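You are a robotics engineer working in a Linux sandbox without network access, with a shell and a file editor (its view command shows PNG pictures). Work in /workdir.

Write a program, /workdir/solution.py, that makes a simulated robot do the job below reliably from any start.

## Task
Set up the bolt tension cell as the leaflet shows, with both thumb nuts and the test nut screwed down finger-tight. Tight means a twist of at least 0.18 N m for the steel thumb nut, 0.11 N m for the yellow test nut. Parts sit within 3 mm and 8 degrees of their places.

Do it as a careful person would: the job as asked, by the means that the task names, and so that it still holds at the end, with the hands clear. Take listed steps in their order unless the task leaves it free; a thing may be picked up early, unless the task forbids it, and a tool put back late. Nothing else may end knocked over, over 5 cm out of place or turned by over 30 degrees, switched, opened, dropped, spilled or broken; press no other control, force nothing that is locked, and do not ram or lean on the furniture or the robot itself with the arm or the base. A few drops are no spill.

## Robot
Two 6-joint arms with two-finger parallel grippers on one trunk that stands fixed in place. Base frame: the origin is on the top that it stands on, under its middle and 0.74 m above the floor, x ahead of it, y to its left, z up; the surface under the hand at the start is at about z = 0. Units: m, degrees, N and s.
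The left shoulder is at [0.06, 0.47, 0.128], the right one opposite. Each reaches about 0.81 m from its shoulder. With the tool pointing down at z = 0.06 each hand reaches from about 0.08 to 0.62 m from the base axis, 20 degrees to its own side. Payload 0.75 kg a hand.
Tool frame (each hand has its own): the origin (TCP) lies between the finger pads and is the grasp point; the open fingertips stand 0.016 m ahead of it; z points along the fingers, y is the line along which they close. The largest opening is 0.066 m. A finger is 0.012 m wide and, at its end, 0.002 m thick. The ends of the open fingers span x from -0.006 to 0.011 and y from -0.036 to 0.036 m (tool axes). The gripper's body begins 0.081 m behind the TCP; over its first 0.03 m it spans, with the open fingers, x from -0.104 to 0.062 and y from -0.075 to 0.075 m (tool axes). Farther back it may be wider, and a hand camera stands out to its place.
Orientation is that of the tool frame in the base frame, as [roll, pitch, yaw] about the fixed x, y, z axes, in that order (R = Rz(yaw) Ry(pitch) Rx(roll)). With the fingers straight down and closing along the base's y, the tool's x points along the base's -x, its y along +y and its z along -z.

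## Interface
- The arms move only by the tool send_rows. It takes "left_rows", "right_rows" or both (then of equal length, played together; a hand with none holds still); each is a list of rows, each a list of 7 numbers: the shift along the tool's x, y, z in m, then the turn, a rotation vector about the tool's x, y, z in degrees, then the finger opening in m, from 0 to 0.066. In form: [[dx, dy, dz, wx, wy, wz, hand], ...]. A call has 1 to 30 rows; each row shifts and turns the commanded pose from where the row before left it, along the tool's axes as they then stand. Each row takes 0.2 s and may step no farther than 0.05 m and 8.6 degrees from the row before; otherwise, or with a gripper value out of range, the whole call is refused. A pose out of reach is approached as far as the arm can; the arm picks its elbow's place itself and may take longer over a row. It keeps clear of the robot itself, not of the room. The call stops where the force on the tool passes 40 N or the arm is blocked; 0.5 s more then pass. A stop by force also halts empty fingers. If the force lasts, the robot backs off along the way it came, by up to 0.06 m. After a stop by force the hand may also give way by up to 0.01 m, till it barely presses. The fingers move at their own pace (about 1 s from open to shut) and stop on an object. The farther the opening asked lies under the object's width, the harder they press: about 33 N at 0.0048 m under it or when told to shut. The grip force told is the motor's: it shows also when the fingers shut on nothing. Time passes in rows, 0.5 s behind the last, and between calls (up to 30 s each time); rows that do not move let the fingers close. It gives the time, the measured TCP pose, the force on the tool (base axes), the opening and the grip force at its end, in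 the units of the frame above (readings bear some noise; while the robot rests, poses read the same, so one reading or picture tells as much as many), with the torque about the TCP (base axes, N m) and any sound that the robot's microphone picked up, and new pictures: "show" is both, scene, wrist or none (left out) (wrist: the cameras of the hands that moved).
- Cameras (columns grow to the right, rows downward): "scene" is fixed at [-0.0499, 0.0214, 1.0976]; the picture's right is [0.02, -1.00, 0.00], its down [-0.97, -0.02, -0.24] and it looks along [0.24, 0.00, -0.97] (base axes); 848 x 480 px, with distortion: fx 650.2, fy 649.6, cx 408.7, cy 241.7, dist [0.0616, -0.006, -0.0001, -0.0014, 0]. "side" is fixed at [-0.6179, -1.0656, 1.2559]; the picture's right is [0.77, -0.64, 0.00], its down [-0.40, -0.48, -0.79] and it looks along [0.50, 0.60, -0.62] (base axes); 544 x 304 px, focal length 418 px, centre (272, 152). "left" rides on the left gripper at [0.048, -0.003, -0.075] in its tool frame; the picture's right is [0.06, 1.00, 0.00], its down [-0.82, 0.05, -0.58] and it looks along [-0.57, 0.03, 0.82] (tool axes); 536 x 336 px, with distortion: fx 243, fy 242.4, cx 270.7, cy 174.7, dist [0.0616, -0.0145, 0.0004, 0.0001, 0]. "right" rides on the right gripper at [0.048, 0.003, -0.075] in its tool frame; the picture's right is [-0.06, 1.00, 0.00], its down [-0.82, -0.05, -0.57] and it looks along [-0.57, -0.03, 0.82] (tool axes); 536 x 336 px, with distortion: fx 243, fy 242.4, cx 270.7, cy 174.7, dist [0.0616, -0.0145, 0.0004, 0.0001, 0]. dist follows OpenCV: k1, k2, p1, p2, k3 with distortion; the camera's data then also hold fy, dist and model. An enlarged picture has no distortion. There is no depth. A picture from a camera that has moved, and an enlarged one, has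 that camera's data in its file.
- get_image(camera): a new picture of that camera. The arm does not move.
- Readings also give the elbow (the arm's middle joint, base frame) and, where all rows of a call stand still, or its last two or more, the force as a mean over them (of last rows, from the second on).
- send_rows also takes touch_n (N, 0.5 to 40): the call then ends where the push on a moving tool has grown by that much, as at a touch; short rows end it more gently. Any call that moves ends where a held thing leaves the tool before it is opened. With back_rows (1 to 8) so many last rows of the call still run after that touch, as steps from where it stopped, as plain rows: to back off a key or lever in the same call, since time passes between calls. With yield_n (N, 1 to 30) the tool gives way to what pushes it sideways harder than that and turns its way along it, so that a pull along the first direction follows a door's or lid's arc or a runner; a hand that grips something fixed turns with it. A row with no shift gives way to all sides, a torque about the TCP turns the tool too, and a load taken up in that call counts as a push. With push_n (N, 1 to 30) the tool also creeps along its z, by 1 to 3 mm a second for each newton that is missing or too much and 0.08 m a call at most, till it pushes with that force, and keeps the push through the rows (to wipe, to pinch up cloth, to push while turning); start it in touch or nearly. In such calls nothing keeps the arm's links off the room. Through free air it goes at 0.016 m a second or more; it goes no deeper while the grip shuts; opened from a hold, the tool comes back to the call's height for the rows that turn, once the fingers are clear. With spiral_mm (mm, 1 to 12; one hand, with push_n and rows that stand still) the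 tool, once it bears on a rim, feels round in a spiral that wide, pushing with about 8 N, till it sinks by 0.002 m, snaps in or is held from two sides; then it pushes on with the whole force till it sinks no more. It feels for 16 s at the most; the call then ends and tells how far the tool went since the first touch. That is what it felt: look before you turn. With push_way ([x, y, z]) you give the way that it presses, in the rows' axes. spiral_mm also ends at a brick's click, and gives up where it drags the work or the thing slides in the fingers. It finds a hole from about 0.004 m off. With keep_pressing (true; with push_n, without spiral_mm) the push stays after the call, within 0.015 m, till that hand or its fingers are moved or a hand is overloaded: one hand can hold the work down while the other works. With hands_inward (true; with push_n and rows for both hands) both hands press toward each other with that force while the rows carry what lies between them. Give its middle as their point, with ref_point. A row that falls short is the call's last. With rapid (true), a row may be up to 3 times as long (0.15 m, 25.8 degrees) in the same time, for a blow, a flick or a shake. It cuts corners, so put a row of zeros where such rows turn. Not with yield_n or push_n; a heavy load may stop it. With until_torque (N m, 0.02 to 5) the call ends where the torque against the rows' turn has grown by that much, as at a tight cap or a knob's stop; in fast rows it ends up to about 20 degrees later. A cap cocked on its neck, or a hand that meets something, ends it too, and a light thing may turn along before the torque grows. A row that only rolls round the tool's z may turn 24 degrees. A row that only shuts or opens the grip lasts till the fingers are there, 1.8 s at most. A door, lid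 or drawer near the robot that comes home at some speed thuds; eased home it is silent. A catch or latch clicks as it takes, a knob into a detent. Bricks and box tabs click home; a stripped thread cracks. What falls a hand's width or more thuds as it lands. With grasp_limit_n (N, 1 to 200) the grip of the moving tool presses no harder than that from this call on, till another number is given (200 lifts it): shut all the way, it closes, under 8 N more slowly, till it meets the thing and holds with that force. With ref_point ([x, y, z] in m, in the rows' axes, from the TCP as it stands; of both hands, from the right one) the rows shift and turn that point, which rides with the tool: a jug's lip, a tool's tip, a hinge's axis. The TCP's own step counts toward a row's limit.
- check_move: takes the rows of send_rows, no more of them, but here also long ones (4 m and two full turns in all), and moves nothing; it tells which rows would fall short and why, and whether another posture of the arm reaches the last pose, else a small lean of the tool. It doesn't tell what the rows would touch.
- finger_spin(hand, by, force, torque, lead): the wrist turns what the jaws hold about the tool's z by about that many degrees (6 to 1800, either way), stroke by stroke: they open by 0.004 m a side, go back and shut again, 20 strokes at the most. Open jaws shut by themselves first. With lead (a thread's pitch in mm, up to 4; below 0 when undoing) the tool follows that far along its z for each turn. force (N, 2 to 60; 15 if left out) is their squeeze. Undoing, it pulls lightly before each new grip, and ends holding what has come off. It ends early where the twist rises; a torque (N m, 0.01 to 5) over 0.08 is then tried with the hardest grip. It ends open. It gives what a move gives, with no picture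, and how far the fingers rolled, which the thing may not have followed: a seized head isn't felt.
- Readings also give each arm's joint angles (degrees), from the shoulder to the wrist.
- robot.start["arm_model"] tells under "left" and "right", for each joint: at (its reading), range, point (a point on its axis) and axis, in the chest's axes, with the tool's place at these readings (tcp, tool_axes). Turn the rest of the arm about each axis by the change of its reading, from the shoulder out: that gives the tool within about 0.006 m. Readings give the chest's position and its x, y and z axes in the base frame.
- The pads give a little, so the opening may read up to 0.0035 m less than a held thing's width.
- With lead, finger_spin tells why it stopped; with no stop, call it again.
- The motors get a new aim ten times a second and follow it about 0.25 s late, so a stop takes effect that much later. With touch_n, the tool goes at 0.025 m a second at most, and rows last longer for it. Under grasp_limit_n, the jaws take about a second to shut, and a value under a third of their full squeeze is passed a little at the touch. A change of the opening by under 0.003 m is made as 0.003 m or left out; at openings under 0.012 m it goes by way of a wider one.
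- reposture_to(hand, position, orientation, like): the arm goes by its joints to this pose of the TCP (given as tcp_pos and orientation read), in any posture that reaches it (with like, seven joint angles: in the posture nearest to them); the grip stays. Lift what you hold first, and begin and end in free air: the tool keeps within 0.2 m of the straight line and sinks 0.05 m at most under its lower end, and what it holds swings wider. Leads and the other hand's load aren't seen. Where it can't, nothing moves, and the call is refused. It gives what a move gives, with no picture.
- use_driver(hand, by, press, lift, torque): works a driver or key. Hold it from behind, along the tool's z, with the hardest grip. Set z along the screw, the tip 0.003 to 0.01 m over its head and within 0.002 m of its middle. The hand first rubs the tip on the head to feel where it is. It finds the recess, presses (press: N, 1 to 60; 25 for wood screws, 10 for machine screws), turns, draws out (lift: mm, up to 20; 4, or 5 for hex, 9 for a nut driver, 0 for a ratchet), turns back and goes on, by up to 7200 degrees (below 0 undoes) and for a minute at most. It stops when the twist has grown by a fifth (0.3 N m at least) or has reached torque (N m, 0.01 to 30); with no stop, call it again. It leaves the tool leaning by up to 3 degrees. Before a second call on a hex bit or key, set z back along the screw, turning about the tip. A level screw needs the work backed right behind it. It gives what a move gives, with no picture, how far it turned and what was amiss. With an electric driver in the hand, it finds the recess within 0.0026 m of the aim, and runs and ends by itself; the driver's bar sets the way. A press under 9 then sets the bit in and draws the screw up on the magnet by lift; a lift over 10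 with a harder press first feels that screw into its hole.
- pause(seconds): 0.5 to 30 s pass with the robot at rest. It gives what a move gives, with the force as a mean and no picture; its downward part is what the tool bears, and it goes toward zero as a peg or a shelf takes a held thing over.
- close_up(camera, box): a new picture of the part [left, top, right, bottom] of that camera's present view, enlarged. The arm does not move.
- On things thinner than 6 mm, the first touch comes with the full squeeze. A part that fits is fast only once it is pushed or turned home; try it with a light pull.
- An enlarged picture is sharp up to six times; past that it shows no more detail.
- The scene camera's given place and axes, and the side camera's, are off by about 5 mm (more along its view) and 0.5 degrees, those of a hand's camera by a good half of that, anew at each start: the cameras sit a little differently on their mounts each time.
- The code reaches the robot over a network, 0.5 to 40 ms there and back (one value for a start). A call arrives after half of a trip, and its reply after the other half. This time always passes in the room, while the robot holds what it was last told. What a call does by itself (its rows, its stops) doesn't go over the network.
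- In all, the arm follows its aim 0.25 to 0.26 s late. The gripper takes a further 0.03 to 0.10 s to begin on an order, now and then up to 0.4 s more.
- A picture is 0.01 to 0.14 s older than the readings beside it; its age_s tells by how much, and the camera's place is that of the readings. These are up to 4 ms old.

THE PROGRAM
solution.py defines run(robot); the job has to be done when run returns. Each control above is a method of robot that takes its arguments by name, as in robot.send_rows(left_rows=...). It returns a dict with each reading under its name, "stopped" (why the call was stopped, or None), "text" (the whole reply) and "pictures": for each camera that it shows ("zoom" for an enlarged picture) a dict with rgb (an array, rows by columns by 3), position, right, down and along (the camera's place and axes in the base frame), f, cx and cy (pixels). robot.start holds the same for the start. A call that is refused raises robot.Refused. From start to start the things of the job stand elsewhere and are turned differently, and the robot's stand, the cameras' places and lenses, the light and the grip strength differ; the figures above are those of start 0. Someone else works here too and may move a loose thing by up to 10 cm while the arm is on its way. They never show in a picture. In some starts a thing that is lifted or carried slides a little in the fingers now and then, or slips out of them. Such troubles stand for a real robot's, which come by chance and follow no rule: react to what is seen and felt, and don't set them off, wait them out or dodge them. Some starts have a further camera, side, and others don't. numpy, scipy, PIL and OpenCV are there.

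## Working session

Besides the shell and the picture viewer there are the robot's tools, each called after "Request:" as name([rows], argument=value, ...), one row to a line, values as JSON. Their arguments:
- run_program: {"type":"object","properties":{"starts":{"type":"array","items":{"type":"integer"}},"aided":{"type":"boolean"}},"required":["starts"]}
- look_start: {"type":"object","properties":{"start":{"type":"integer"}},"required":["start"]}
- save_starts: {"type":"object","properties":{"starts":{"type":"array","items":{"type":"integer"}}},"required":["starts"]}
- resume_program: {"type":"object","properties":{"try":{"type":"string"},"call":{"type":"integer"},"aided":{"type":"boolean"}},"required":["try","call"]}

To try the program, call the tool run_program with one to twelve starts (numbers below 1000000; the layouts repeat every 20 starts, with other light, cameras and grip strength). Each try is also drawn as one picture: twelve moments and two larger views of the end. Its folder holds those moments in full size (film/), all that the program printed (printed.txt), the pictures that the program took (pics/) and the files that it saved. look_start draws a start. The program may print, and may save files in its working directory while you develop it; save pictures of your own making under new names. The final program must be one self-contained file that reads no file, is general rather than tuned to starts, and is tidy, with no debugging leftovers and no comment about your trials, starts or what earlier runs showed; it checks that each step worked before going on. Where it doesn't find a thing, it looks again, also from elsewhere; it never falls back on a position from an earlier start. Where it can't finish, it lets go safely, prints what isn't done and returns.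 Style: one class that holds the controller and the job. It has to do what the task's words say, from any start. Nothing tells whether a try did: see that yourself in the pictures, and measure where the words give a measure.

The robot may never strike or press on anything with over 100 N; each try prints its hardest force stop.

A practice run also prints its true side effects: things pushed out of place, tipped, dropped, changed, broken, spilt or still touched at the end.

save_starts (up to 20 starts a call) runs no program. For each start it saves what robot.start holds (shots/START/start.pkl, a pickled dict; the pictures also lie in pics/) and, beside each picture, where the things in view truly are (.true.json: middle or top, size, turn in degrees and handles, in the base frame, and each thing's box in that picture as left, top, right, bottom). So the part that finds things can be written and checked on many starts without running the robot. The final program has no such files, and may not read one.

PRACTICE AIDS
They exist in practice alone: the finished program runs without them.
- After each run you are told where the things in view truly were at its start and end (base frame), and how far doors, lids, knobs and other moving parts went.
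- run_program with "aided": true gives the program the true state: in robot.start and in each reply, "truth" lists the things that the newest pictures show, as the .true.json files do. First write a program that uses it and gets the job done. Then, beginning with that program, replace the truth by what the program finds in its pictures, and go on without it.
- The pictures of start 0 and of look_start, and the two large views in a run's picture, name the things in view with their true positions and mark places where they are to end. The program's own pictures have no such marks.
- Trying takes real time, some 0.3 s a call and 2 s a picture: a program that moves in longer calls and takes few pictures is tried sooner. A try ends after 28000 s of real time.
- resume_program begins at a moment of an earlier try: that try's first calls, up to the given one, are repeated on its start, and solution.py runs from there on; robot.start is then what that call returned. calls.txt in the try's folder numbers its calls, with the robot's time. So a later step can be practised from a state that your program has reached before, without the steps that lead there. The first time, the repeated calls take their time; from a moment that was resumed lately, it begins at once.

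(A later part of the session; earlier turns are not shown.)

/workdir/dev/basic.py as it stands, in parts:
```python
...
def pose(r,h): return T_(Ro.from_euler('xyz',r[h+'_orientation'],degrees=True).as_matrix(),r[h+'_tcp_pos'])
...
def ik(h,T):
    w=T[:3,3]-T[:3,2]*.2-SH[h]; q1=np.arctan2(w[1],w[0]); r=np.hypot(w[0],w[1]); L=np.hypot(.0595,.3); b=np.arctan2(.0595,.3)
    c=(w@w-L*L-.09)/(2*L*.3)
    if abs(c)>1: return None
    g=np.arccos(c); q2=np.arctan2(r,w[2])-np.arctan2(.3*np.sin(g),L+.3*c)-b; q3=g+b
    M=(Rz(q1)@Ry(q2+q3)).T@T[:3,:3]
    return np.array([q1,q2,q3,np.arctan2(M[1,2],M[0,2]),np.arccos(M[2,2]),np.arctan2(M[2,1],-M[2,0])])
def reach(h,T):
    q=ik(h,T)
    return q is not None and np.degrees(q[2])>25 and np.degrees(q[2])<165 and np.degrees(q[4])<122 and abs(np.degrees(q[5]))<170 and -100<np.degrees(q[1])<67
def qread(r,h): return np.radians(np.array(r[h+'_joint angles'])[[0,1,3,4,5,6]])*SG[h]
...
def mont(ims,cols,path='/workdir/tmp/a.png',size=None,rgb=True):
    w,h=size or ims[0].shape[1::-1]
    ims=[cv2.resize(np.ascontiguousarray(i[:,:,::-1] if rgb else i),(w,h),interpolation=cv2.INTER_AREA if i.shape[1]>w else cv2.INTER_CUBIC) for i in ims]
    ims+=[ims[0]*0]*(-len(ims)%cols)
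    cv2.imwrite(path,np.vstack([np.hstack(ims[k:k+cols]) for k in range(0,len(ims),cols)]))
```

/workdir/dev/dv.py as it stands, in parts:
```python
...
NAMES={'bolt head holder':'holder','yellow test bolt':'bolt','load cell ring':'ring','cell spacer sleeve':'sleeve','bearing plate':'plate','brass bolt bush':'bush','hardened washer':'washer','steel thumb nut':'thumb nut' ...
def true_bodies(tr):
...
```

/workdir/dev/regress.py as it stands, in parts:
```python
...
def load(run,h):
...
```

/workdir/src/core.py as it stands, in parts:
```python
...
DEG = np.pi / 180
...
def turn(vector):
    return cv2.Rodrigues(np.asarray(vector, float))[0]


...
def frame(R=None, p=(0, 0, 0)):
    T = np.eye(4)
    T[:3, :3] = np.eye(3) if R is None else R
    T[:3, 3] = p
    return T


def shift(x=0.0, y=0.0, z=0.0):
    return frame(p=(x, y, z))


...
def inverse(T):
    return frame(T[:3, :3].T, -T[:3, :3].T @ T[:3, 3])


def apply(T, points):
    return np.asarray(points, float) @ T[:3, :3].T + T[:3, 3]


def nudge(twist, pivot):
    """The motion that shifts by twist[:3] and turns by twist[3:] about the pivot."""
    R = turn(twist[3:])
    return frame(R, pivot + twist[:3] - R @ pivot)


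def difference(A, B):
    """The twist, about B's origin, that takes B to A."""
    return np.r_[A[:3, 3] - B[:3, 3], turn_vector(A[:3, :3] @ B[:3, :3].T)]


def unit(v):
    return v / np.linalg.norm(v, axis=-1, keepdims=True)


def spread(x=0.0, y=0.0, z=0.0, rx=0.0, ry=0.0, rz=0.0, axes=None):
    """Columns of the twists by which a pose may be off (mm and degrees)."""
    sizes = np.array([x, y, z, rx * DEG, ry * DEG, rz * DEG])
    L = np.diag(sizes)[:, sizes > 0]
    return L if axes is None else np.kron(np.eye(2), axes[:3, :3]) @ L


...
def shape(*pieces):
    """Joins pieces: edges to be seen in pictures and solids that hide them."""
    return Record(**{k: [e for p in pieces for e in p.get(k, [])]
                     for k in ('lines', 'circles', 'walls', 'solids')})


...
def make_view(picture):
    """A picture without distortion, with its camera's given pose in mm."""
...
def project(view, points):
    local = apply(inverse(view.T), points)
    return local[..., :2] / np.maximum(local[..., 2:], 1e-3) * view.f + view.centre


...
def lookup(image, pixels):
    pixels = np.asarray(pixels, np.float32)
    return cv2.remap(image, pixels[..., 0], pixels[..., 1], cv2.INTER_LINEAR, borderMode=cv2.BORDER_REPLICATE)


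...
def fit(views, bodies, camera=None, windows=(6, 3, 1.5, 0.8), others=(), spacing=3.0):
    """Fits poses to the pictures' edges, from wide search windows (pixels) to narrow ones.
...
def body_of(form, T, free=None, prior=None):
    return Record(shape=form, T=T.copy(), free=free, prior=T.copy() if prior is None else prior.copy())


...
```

View /workdir/start0/pics/000_scene.png

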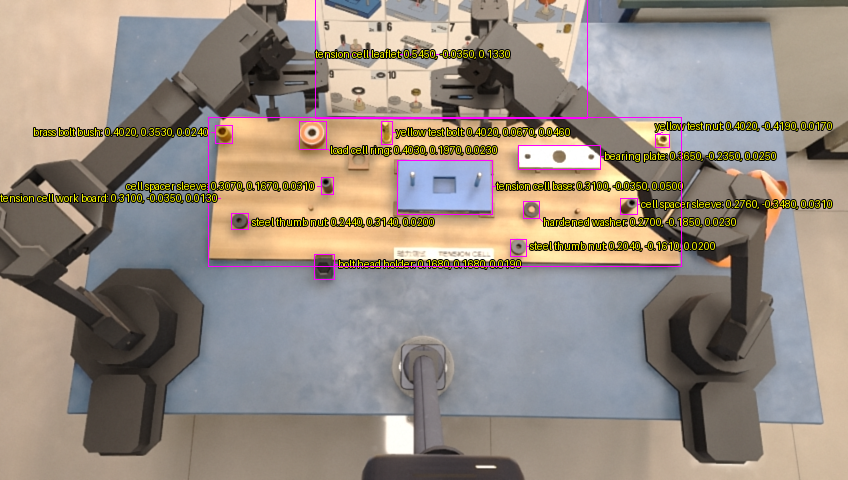

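View /workdir/start0/pics/000_left.png

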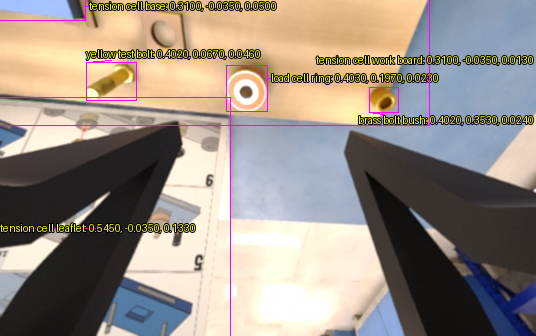

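```bash
cd /workdir && cat dev/fing2.py dev/dims.py && cat > tmp/lay.py <<'E'
import json,glob,numpy as np
from dv import NAMES
for n in range(20):
    tr=json.load(open(glob.glob(f'shots/{n}/pics/*scene.true.json')[0]))
    if isinstance(tr,dict): tr=tr.get('things',tr)
    s=f'{n:2d} '
    for t in tr:
        if t['name'] in NAMES and NAMES[t['name']] not in('board','plate','washer'):
            c=np.array(t['centre'])*1000
            s+=f"{NAMES[t['name']][:4]}({c[0]:.0f},{c[1]:.0f}{',T%d'%t['tilt'] if t['tilt'] else ''}) "
    print(s)
E
./py tmp/lay.py
```

```text
from dv import *
from regress import load
from scipy.optimize import least_squares
data,_=pickle.load(open('tmp/fing.pkl','rb'))
Ms=[load(run,h)[1] for run,h,_,_ in data]
def ray(M,v,px): return M[:3,:3]@np.r_[(np.array(px)-v.centre)/v.f,1]
k=5; v=data[k][2][0][0]; M=Ms[k]
def aty(px,y): r=ray(M,v,px); return M[:3,3]+r*(y-M[1,3])/r[1]
print(aty((180,122),-33),aty((185,144),-33),aty((350,113),33),aty((347,135),33),aty((119,335),-35),aty((437,335),35),aty((0,175),-65),aty((536,150),65))
g0=np.array([[6,0,16],[-6,0,16],[12,25,-20],[-12,2,-35]],float)
g0[0]=aty((350,113),33)-[0,33,0]; g0[1]=aty((347,135),33)-[0,33,0]; g0[2]=aty((430,128),50)-[0,33,0]; g0[3]=aty((420,297),35)-[0,33,0]
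def lines(g,w):
    out=[]
    for s in(-1,1):
        P=(g+[0,w/2,0])*[1,s,1]; out+=[(P[0],P[1]),(P[0],P[2]),(P[1],P[3])]
    return out
def unpack(x): return x[:12].reshape(4,3),x[12:].reshape(-1,6)
x=np.r_[g0.ravel(),np.concatenate([np.r_[d[3][:3]-data[5][3][:3],0,0,0] for d in data])]
def cam(i,m): return nudge(m*[1,1,1,DEG,DEG,DEG],Ms[i][:3,3])@Ms[i]
for win in(12,8,5,3,2,1.5,1):
    g,m=unpack(x); obs=[]
    for i,(run,h,vs,_) in enumerate(data):
        for v,w in vs:
            v.T=cam(i,m[i]); b=body_of(shape({'lines':lines(g,w)}),np.eye(4)); e=visible_edges(v,b,spacing=4)
            pl,st=edge_candidates(e,2.5*win,1.2 if win>2 else .8); bel=st**2*np.exp(-.5*(pl/win)**2); j=bel.argmax(1); ok=bel.max(1)>.5
            px=e.pixels+e.normals*pl[np.arange(len(j)),j][:,None]
            obs.append((i,v,w,e.groups[ok],px[ok]))
    def res(x):
        g,m=unpack(x); r=[]
        for i,v,w,gr,px in obs:
            v.T=cam(i,m[i]); E=project(v,np.array(lines(g,w))); n=unit((E[:,1]-E[:,0])@[[0,1],[-1,0]])
            r.append(((px-E[gr,0])*n[gr]).sum(1))
        r=np.concatenate(r); r=r/np.sqrt(1+(r/win)**2)
        return np.r_[r,((m[:,:3]-np.array([d[3][:3] for d in data]))/[.5,.5,1.5]).ravel(),(m[:,3:]/.3).ravel(),(g[2:,2]-g0[2:,2])*10]
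    s=least_squares(res,x,max_nfev=6); x=s.x; print(win,np.median(abs(s.fun)))
g,m=unpack(x); print(g)
for d,mm in zip(data,m): print(d[0],d[1],mm,d[3])
ims=[]
for i in(0,5):
    for v,w in data[i][2][::2]+data[i][2][1::2]:
        v.T=cam(i,m[i]); ims.append(draw(v,[body_of(shape({'lines':lines(g,w)}),np.eye(4))]))
mont(ims[:9],3)
from dv import *
def group_keys(body,view):
    eye=apply(inverse(body.T),view.T[:3,3]); keys=[]; s=body.shape
    for a,b in s.lines:
        if abs(a[2]-b[2])<1e-6:
            w=unit(b-a); n=a-w*(a@w); n[2]=0; keys.append((('line',round(float(np.linalg.norm(n)),2),round(float(a[2]),2)),('dir',unit(n))))
        else: keys.append((('post',round(float(np.hypot(*a[:2])),2),0),('rad',np.zeros(3))))
    for at,r,z0,z1 in s.walls:
        if np.linalg.norm(eye[:2]-at)>1.2*r: keys+=[(('wall',r,0),('rad',np.r_[at,0]))]*2
    for c,r in s.circles: keys.append((('circ',round(float(r),2),round(float(c[2]),2)),('rad',c)))
    return keys
def accumulate(acc,views,bodies,camera=None,others=(),width=0.8,names=None):
    """normal equations for per-edge (dr,dz), poses marginalised"""
    movers=[b for b in [camera]+list(bodies) if b is not None and b.free is not None]
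    starts=np.cumsum([0]+[m.free.shape[1] for m in movers]); spans={id(m):slice(a,b) for m,a,b in zip(movers,starts,starts[1:])}
    rows=[];idx=acc.setdefault('idx',{}); N=400; n0=starts[-1]
    H=np.zeros((n0+N,n0+N)); g=np.zeros(n0+N); H[:n0,:n0]=np.eye(n0)
    g[:n0]=np.concatenate([np.linalg.pinv(m.free)@difference(m.prior,m.T) for m in movers])
    for v in views:
      for b in bodies:
        e=visible_edges(v,b,[*bodies,*others])
        if not len(e.pixels): continue
        pl,st=edge_candidates(e,3*width,0.8); bel=st*np.exp(-.5*(pl/width)**2); tot=bel.sum(1); miss=(bel*pl).sum(1)/(tot+1e-9)
        w=tot/(tot+.2)/np.sqrt(1+np.bincount(e.groups)[e.groups]/12)
        P=apply(b.T,e.local); loc=apply(inverse(v.T),P); fl=loc[:,:2]/loc[:,2:]
        sl=np.c_[e.normals,-(e.normals*fl).sum(1)]*v.f/loc[:,2:]@v.T[:3,:3].T
        J=np.zeros((len(P),n0+N))
        for m,sg in((b,1),(camera,-1)):
            if id(m) in spans: J[:,spans[id(m)]]=sg*np.c_[sl,np.cross(P-m.T[:3,3],sl)]@m.free
        keys=group_keys(b,v); sb=sl@b.T[:3,:3]
        if names is None or b.name in names:
          for gi in np.unique(e.groups):
            k,(kind,c)=keys[gi]; j=idx.setdefault((b.name,)+k,2*len(idx))+n0; s=e.groups==gi
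            o=np.tile(c,(s.sum(),1)) if kind=='dir' else unit((e.local[s]-c)*[1,1,0])
            J[s,j]=(sb[s]*o).sum(1); J[s,j+1]=sb[s,2]
            t=acc.setdefault('stat',{}).setdefault((b.name,)+k,[0,0]); t[0]+=(tot[s]/(tot[s]+.2)).sum(); t[1]+=s.sum()
        H+=J.T@(J*w[:,None]); g+=J.T@(w*miss)
    K=H[n0:,:n0]@np.linalg.inv(H[:n0,:n0])
    acc['H']=acc.get('H',0)+H[n0:,n0:]-K@H[:n0,n0:]; acc['g']=acc.get('g',0)+g[n0:]-K@g[:n0]
def report(acc,fixed=(),prior=1.0):
    H=acc['H']+np.eye(400)/prior**2
    for k,j in acc['idx'].items():
        for f in fixed:
            if k==f[:-1]: H[j+f[-1],j+f[-1]]+=1e9
    x=np.linalg.solve(H,acc['g']); s=np.sqrt(np.diag(np.linalg.inv(H)))
    for k,j in sorted(acc['idx'].items()):
        t=acc['stat'][k]
        if t[1]>30: print('%-34s r %7.2f (%.2f)  z %7.2f (%.2f)  seen %.2f n %d'%(k,k[2]+x[j],s[j],k[3]+x[j+1],s[j+1],t[0]/t[1],t[1]))
 0 hold(168,168,T29) bolt(402,67) ring(403,197) slee(307,167) slee(276,-348) bush(402,353) thum(244,314) thum(204,-161) test(402,-419) base(310,-35) 
 1 hold(211,219) bolt(414,97) ring(398,199) slee(279,126) slee(201,-148) bush(314,341) thum(201,281) thum(233,-404) test(416,-308) base(310,-35) 
 2 hold(273,329) bolt(416,117) ring(419,369) slee(316,209) slee(233,-241) bush(328,379) thum(207,364) thum(203,-124) test(417,-211) base(310,65) 
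 3 hold(193,-27) bolt(420,163) ring(365,286) slee(232,29) slee(224,-384) bush(342,349) thum(295,362) thum(259,-327) test(415,-266) base(310,-35) 
 4 hold(183,247) bolt(403,-108) ring(457,219,T20) slee(209,45) slee(194,-194) bush(318,340) thum(217,301) thum(187,-290) test(402,-367) base(310,-35) 
 5 hold(222,157) bolt(393,-65) ring(360,195) slee(231,14) slee(294,-374) bush(386,325) thum(261,318) thum(307,-416) test(427,-305) base(310,-35) 
 6 hold(261,150) bolt(419,174) ring(456,294,T20) slee(184,-2) slee(188,-217) bush(337,303) thum(255,337) thum(271,-142) test(438,-391) base(310,-35) 
 7 hold(223,71) bolt(363,163) ring(307,362) slee(200,249) slee(228,-402) bush(432,213) thum(200,303) thum(290,-245) test(439,-318) base(310,-35) 
 8 hold(251,94) bolt(420,34) ring(348,364) slee(157,95,T90) slee(219,-323) bush(400,208) thum(254,288) thum(212,-223) test(360,-419) base(310,-35) 
 9 hold(207,76) bolt(386,156) ring(403,293) slee(219,130) slee(326,-245) bush(420,392) thum(298,437) thum(167,-100,T90) test(392,-349) base(310,65) 
10 hold(247,254) bolt(404,29) ring(455,260,T21) slee(198,226) slee(234,-230) bush(310,283) thum(188,268) thum(237,-354) test(433,-420) base(310,-35) 
11 hold(342,248) bolt(416,-14) ring(434,296) slee(229,156) slee(205,-197) bush(371,358) thum(213,275) thum(249,-247) test(423,-402) base(310,-35) 
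12 hold(343,206) bolt(394,190) ring(311,398) slee(193,28) slee(259,-244) bush(402,378) thum(298,338) thum(324,-306) test(389,-367) base(310,15) 
13 hold(186,-2) bolt(420,174) ring(451,282,T24) slee(307,117) slee(185,-232) bush(327,327) thum(214,269) thum(253,-348) test(374,-380) base(310,-35) 
14 hold(295,242) bolt(347,254) ring(427,331) slee(222,213) slee(221,-269) bush(377,441) thum(274,411) thum(187,-177) test(413,-275) base(310,65) 
15 hold(155,196,T90) bolt(402,-41) ring(378,230) slee(262,85) slee(197,-253) bush(439,255) thum(288,320) thum(308,-390) test(416,-276) base(310,-35) 
16 hold(225,22) bolt(382,11) ring(394,233) slee(190,115) slee(208,-296) bush(364,358) thum(299,359) thum(212,-188) test(429,-308) base(310,-35) 
17 hold(245,255) bolt(384,-125) ring(398,219) slee(290,160) slee(240,-369) bush(405,322) thum(265,345) thum(217,-280) test(363,-382) base(310,-35) 
18 hold(213,-15) bolt(399,1) ring(452,217,T24) slee(312,164) slee(218,-215) bush(333,353) thum(280,294) thum(189,-295) test(454,-298,T90) base(310,-35) 
19 hold(188,-12) bolt(387,-5) ring(418,175) slee(187,-71) slee(266,-190) bush(472,245,T90) thum(268,240) thum(203,-235) test(450,-388,T90) base(310,-85) 
```

```bash
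cd /workdir && cat > tmp/t.py <<'E'
from dv import *
s=pickle.load(open('shots/3/start.pkl','rb'))
for h in('left','right'):
    m=s['arm_model'][h]
    print(type(m), {k:(v if k!='joints' else '') for k,v in m.items()} if isinstance(m,dict) else '')
    for j in m['joints']: print(j)
err=[]
for n in range(20):
    s=pickle.load(open(f'shots/{n}/start.pkl','rb'))
    err.append([np.abs(B.ik(h,B.pose(s,h))-B.qread(s,h)).max()/DEG for h in('left','right')])
print(np.array(err).T)
print(s.keys())
data,_=pickle.load(open('tmp/fing.pkl','rb'))
ims=[v.rgb for v,w in data[5][2]]; print([w for v,w in data[5][2]])
mont(ims[:6],3)
E
./py tmp/t.py
```

```text
<class 'dict'> {'at': [50.02, 6.65, 0.0, 81.4, 0.06, 92.62, 49.94], 'range': [[-175.0, 175.0], [-104.0, 70.0], [0.0, 0.0], [2.0, 178.0], [-175.0, 175.0], [-105.0, 126.0], [-175.0, 175.0]], 'point': [[0.06, 0.47, -0.048], [0.06, 0.47, 0.0], [0.06, 0.47, 0.0], [0.1203, 0.3981, 0.2911], [0.2487, 0.2449, 0.2979], [0.313, 0.1683, 0.3013], [0.3121, 0.1692, 0.1966]], 'axis': [[0.0, 0.0, -1.0], [0.7663, 0.6425, 0.0], [0.0, 0.0, 0.0], [0.7663, 0.6425, 0.0], [-0.6422, 0.7658, -0.034], [0.7663, 0.6425, -0.001], [0.0083, -0.0084, 0.9999]], 'slides': [False, False, False, False, False, False, False], 'tcp': [0.3114, 0.17, 0.1016], 'tool_axes': [[-1.0, 0.0005, 0.0075], [0.0006, 1.0, 0.0083], [-0.0075, 0.0084, -0.9999]]}Traceback (most recent call last):
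  File "/workdir/tmp/t.py", line 6, in <module>
    for j in m['joints']: print(j)
             ~^^^^^^^^^^
KeyError: 'joints'
```

View /workdir/tmp/a.png

```text
The path /workdir/tmp/a.png does not exist. Please provide a valid path.
```

```bash
cd /workdir && sed -i '/^for h in/,/for j in/d' tmp/t.py && ./py tmp/t.py
```

```text
[[0.1  0.09 0.09 0.15 0.07 0.08 0.08 0.14 0.11 0.08 0.06 0.13 0.13 0.08 0.1  0.1  0.08 0.08 0.05 0.08]
 [0.17 0.11 0.1  0.07 0.33 0.23 0.11 0.1  0.22 0.11 0.09 0.15 0.05 0.13 0.06 0.1  0.11 0.17 0.15 0.12]]
dict_keys(['stopped', 'text', 'time', 'left_tcp_pos', 'left_orientation', 'left_contact_force', 'left_moment', 'left_grip_width', 'left_grip_force', 'left_joint angles', 'left_elbow', 'right_tcp_pos', 'right_orientation', 'right_contact_force', 'right_moment', 'right_grip_width', 'right_grip_force', 'right_joint angles', 'right_elbow', 'chest position', 'chest axes', 'pictures', 'arm_model'])
[65.9, 65.9, 43.9, 43.9, 22.0, 22.0]
```

View /workdir/tmp/a.png

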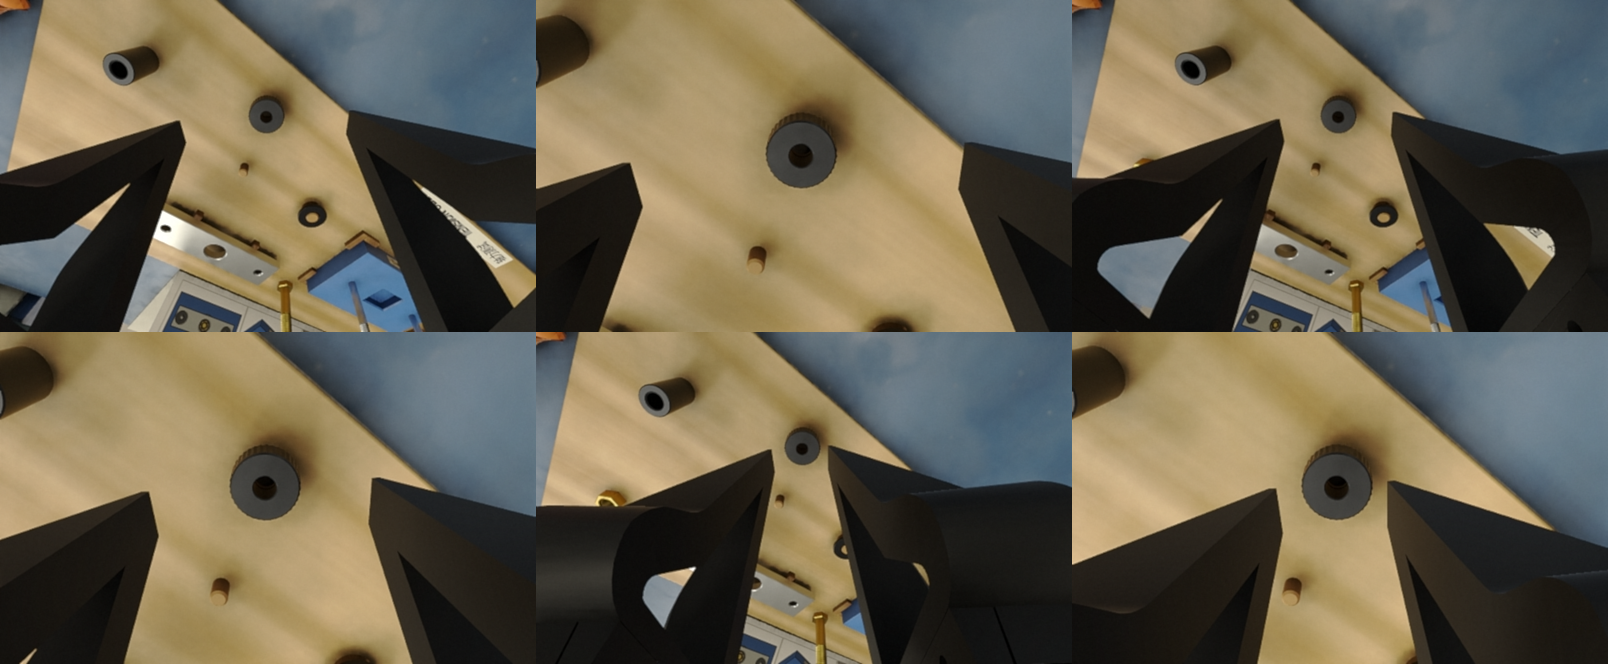

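```bash
cd /workdir && df -h . | tail -1 && du -sh runs shots tmp && cat > src/robot_model.py <<'E'
from core import *

# ------------------------------------------------------------------ the arms

SHOULDERS = {'left': np.array([60.0, 470, 128]), 'right': np.array([60.0, -470, 128])}
JOINT_AXES = (Z, Y, Y, Z, Y, Z)
LINKS = np.array([[0, 0, 0], [59.5, 0, 300], [0, 0, 300], [0, 0, 0], [0, 0, 0], [0, 0, 200]])
JOINT_LOW = np.array([-170, -100, 24, -170, 12, -170]) * DEG
JOINT_HIGH = np.array([170, 66, 168, 170, 122, 170]) * DEG
DOWN = frame(np.diag([-1.0, 1, -1]))
WIDEST = 66.0

# How far a joint's command leads the joint while it turns backward and forward.
JOINT_LAG = np.array([[-0.2, -2.2, -1.0, -0.2, -0.25, -0.45], [0.25, -0.15, 0.1, 0.2, 0.3, 0.3]]) * DEG

# Sizes of the terms of error_terms; the last six change from posture to posture.
ERROR_SIZES = np.r_[[2.0] * 6, [0.8] * 5, 0.6, 0.6, 2, 2, 10, 10, 5, [0.6] * 3, [0.25] * 3]

# Corners of a finger's outline as the hand camera sees it; y counts outward from the pad.
FINGER = np.array([[12.3, 11.42, -6.47], [8.45, 0.06, 15.33], [-1.69, -0.13, 14.75], [-23.67, 6.1, -45.31]])
FINGER_SHADOW = np.array([[14.8, 400, -20.7], [14.8, 18.8, -20.7], *FINGER[1:3], [-33, 8.6, -70], [-33, 400, -70]])


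def chain(side, q):
    """The tool's pose at these joint angles, and a point on each joint's axis and its direction."""
    R, p = np.eye(3), SHOULDERS[side]
    points, axes = [], []
    for angle, axis, link in zip(q, JOINT_AXES, LINKS):
        points.append(p)
        axes.append(R @ axis)
        R = R @ turn(axis * angle)
        p = p + R @ link
    return frame(R, p), points, axes


def joints_for(side, poses):
    """The joint angles for one pose or many; the elbow is straight for those out of reach."""
    poses = np.asarray(poses)
    wrist = poses[..., :3, 3] - poses[..., :3, 2] * LINKS[5, 2] - SHOULDERS[side]
    upper, fore, crank = np.linalg.norm(LINKS[1]), LINKS[2, 2], np.arctan2(LINKS[1, 0], LINKS[1, 2])
    bend = np.arccos(np.clip(((wrist ** 2).sum(-1) - upper ** 2 - fore ** 2) / (2 * upper * fore), -1, 1))
    swing = np.arctan2(wrist[..., 1], wrist[..., 0])
    lean = (np.arctan2(np.hypot(wrist[..., 0], wrist[..., 1]), wrist[..., 2])
            - np.arctan2(fore * np.sin(bend), upper + fore * np.cos(bend)))
    forearm = Rotation.from_euler('ZY', np.stack([swing, lean + bend], -1).reshape(-1, 2)).as_matrix()
    M = (forearm.transpose(0, 2, 1) @ poses[..., :3, :3].reshape(-1, 3, 3)).reshape(poses.shape[:-2] + (3, 3))
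    return np.stack([swing, lean - crank, bend + crank, np.arctan2(M[..., 1, 2], M[..., 0, 2]),
                     np.arccos(np.clip(M[..., 2, 2], -1, 1)), np.arctan2(M[..., 2, 1], -M[..., 2, 0])], -1)


def joint_room(q):
    """Degrees left to the nearest joint limit."""
    return np.minimum(q - JOINT_LOW, JOINT_HIGH - q).min(-1) / DEG


def error_terms(side, q):
    """Twists of the tool per unit of joint offset, sag, stand tilt, link length, stand shift and the rest."""
    T, points, axes = chain(side, q)
    tcp = T[:3, 3]

    def about(axis, point):
        return np.r_[np.cross(axis, tcp - point), axis] * DEG

    joints = [about(a, p) for a, p in zip(axes, points)]
    loads = ((1, points[2]), (1, points[3]), (2, points[3]), (3, tcp), (4, tcp))
    sags = [joints[j] * (np.cross(Z, load - points[j]) @ axes[j]) / 300 for j, load in loads]
    lengths = [np.r_[unit(points[j + 1] - points[j]), 0, 0, 0] for j in (1, 2)]
    return np.array([*joints, *sags, about(X, points[0]), about(Y, points[0]), *lengths,
                     *np.eye(6)[:3], *np.eye(6)[:3], *(np.eye(6)[3:] * DEG)]).T


def both_fingers(points, opening):
    return [(np.asarray(points) + [0, opening / 2, 0]) * [1, side, 1] for side in (-1, 1)]


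def hand_points(opening):
    """Points over the fingers, the gripper's body, its camera and the wrist, in the tool's frame."""
    finger = []
    for back in (0, 3, 6, 10, 15, 21, 28, 36, 45, 55, 66, 78, 90):
        xs = np.linspace(-2.5 - 0.37 * back, 9 + 0.18 * back, 3 + back // 12)
        ys = np.linspace(0.1 * max(back - 15, 0), 2 + 0.48 * back, 2 + back // 15)
        finger += [(x, y, 15.6 - back) for x in xs for y in ys]
    body = [(x, y, z) for x in np.linspace(-104, 62, 12) for y in np.linspace(-75, 75, 11) for z in (-81, -111)]
    camera = [(x, y, z) for x in (38, 52, 68) for y in (-22, 0, 22) for z in (-64, -90)]
    wrist = [(x, y, z) for x in (-55, 0, 55) for y in (-55, 0, 55) for z in (-150, -195, -240)]
    return np.vstack(both_fingers(finger, opening) + [body, camera, wrist])


def blend(A, B, share):
    return nudge(difference(B, A) * share, A[:3, 3]) @ A


def raised(T, height):
    return shift(z=height) @ T


def tilt(T):
    return np.arccos(np.clip(T[2, 2], -1, 1)) / DEG


def gap(body, points):
    """The distance of each point from a body's solids, holes left aside; below zero inside."""
    local = apply(inverse(body.T), points)
    nearest = np.full(local.shape[:-1], np.inf)
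    for z0, z1, outer, _ in body.shape.solids:
        if isinstance(outer, tuple):
            sideways = np.linalg.norm(local[..., :2] - outer[1:], axis=-1) - outer[0]
        else:
            normals = unit((np.roll(outer, -1, 0) - outer) @ [[0, -1], [1, 0]])
            sideways = (local[..., :2] @ normals.T - (outer * normals).sum(1)).max(-1)
        nearest = np.minimum(nearest, np.maximum(sideways, np.maximum(z0 - local[..., 2], local[..., 2] - z1)))
    return nearest
E
cat > tmp/t.py <<'E'
from dv import *
from robot_model import *
import glob,json
q=np.radians([10,20,70,5,80,30]); T=chain('left',q)[0]; print(joints_for('left',T)/DEG, joints_for('left',np.array([T,T])).shape, len(hand_points(30)))
# board fixtures: rectified board from logged scene zooms
from calfit import scene_bodies
ims=[]
for run in('3','12','17','23'):
    L=pickle.load(open(f'runs/006_start{run}/log.pkl','rb'))
    bs=true_bodies(L[0]['reply']['truth'])
    sc=[e for e in L if e.get('cam')=='scene']
    V=[make_view(list(e['reply']['pictures'].values())[0]) for e in sc]
    cam=body_of(None,V[0].T,spread(6,6,10,.6,.6,.6))
    fit(V[:1],bs,cam,(8,6,4,2,1))
    for v in V: v.T=V[0].T
    fit(V,bs,cam,(6,4,3,2,1.5,1))
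    bd=[b for b in bs if b.name=='board'][0]
    gx,gy=np.meshgrid(np.arange(-410,410,.5),np.arange(140,-140,-.5))
    P=apply(bd.T,np.dstack([gx,gy,gx*0+12]))
    im=np.zeros(gx.shape+(3,),np.uint8)
    for v in sorted(V,key=lambda v:v.f):
        px=project(v,P); ok=((px>0)&(px<v.size-1)).all(-1); im[ok]=lookup(v.rgb,px)[ok]
    ims.append(im); print(run,[round(v.f) for v in V],cam.T[:3,3])
mont(ims[:3],1)
E
./py tmp/t.py
```

```text
/dev/vda        252G  2.2G   79G   3% /
701M	runs
81M	shots
41M	tmp
[10. 20. 70.  5. 80. 30.] (2, 6) 995
3 [650, 3921, 3916, 3921, 3916, 3933, 3916, 3921, 3916, 3925, 3925, 3916] [-133.84   47.92 1019.63]
12 [650, 3912, 3916, 3929, 3916, 3921, 3916, 3925, 3912, 3921, 3916, 3916] [ -80.84  156.3  1026.82]
17 [455, 2740, 2759, 2737, 2737, 2745, 2759, 2740, 2742, 2740, 2740, 2765] [ 406.86  -63.38 1056.44]
23 [650, 3925, 3916, 3916, 3921, 3921, 3916, 3921, 3916, 3925, 3921, 3921] [-114.4   -21.84 1023.69]
```

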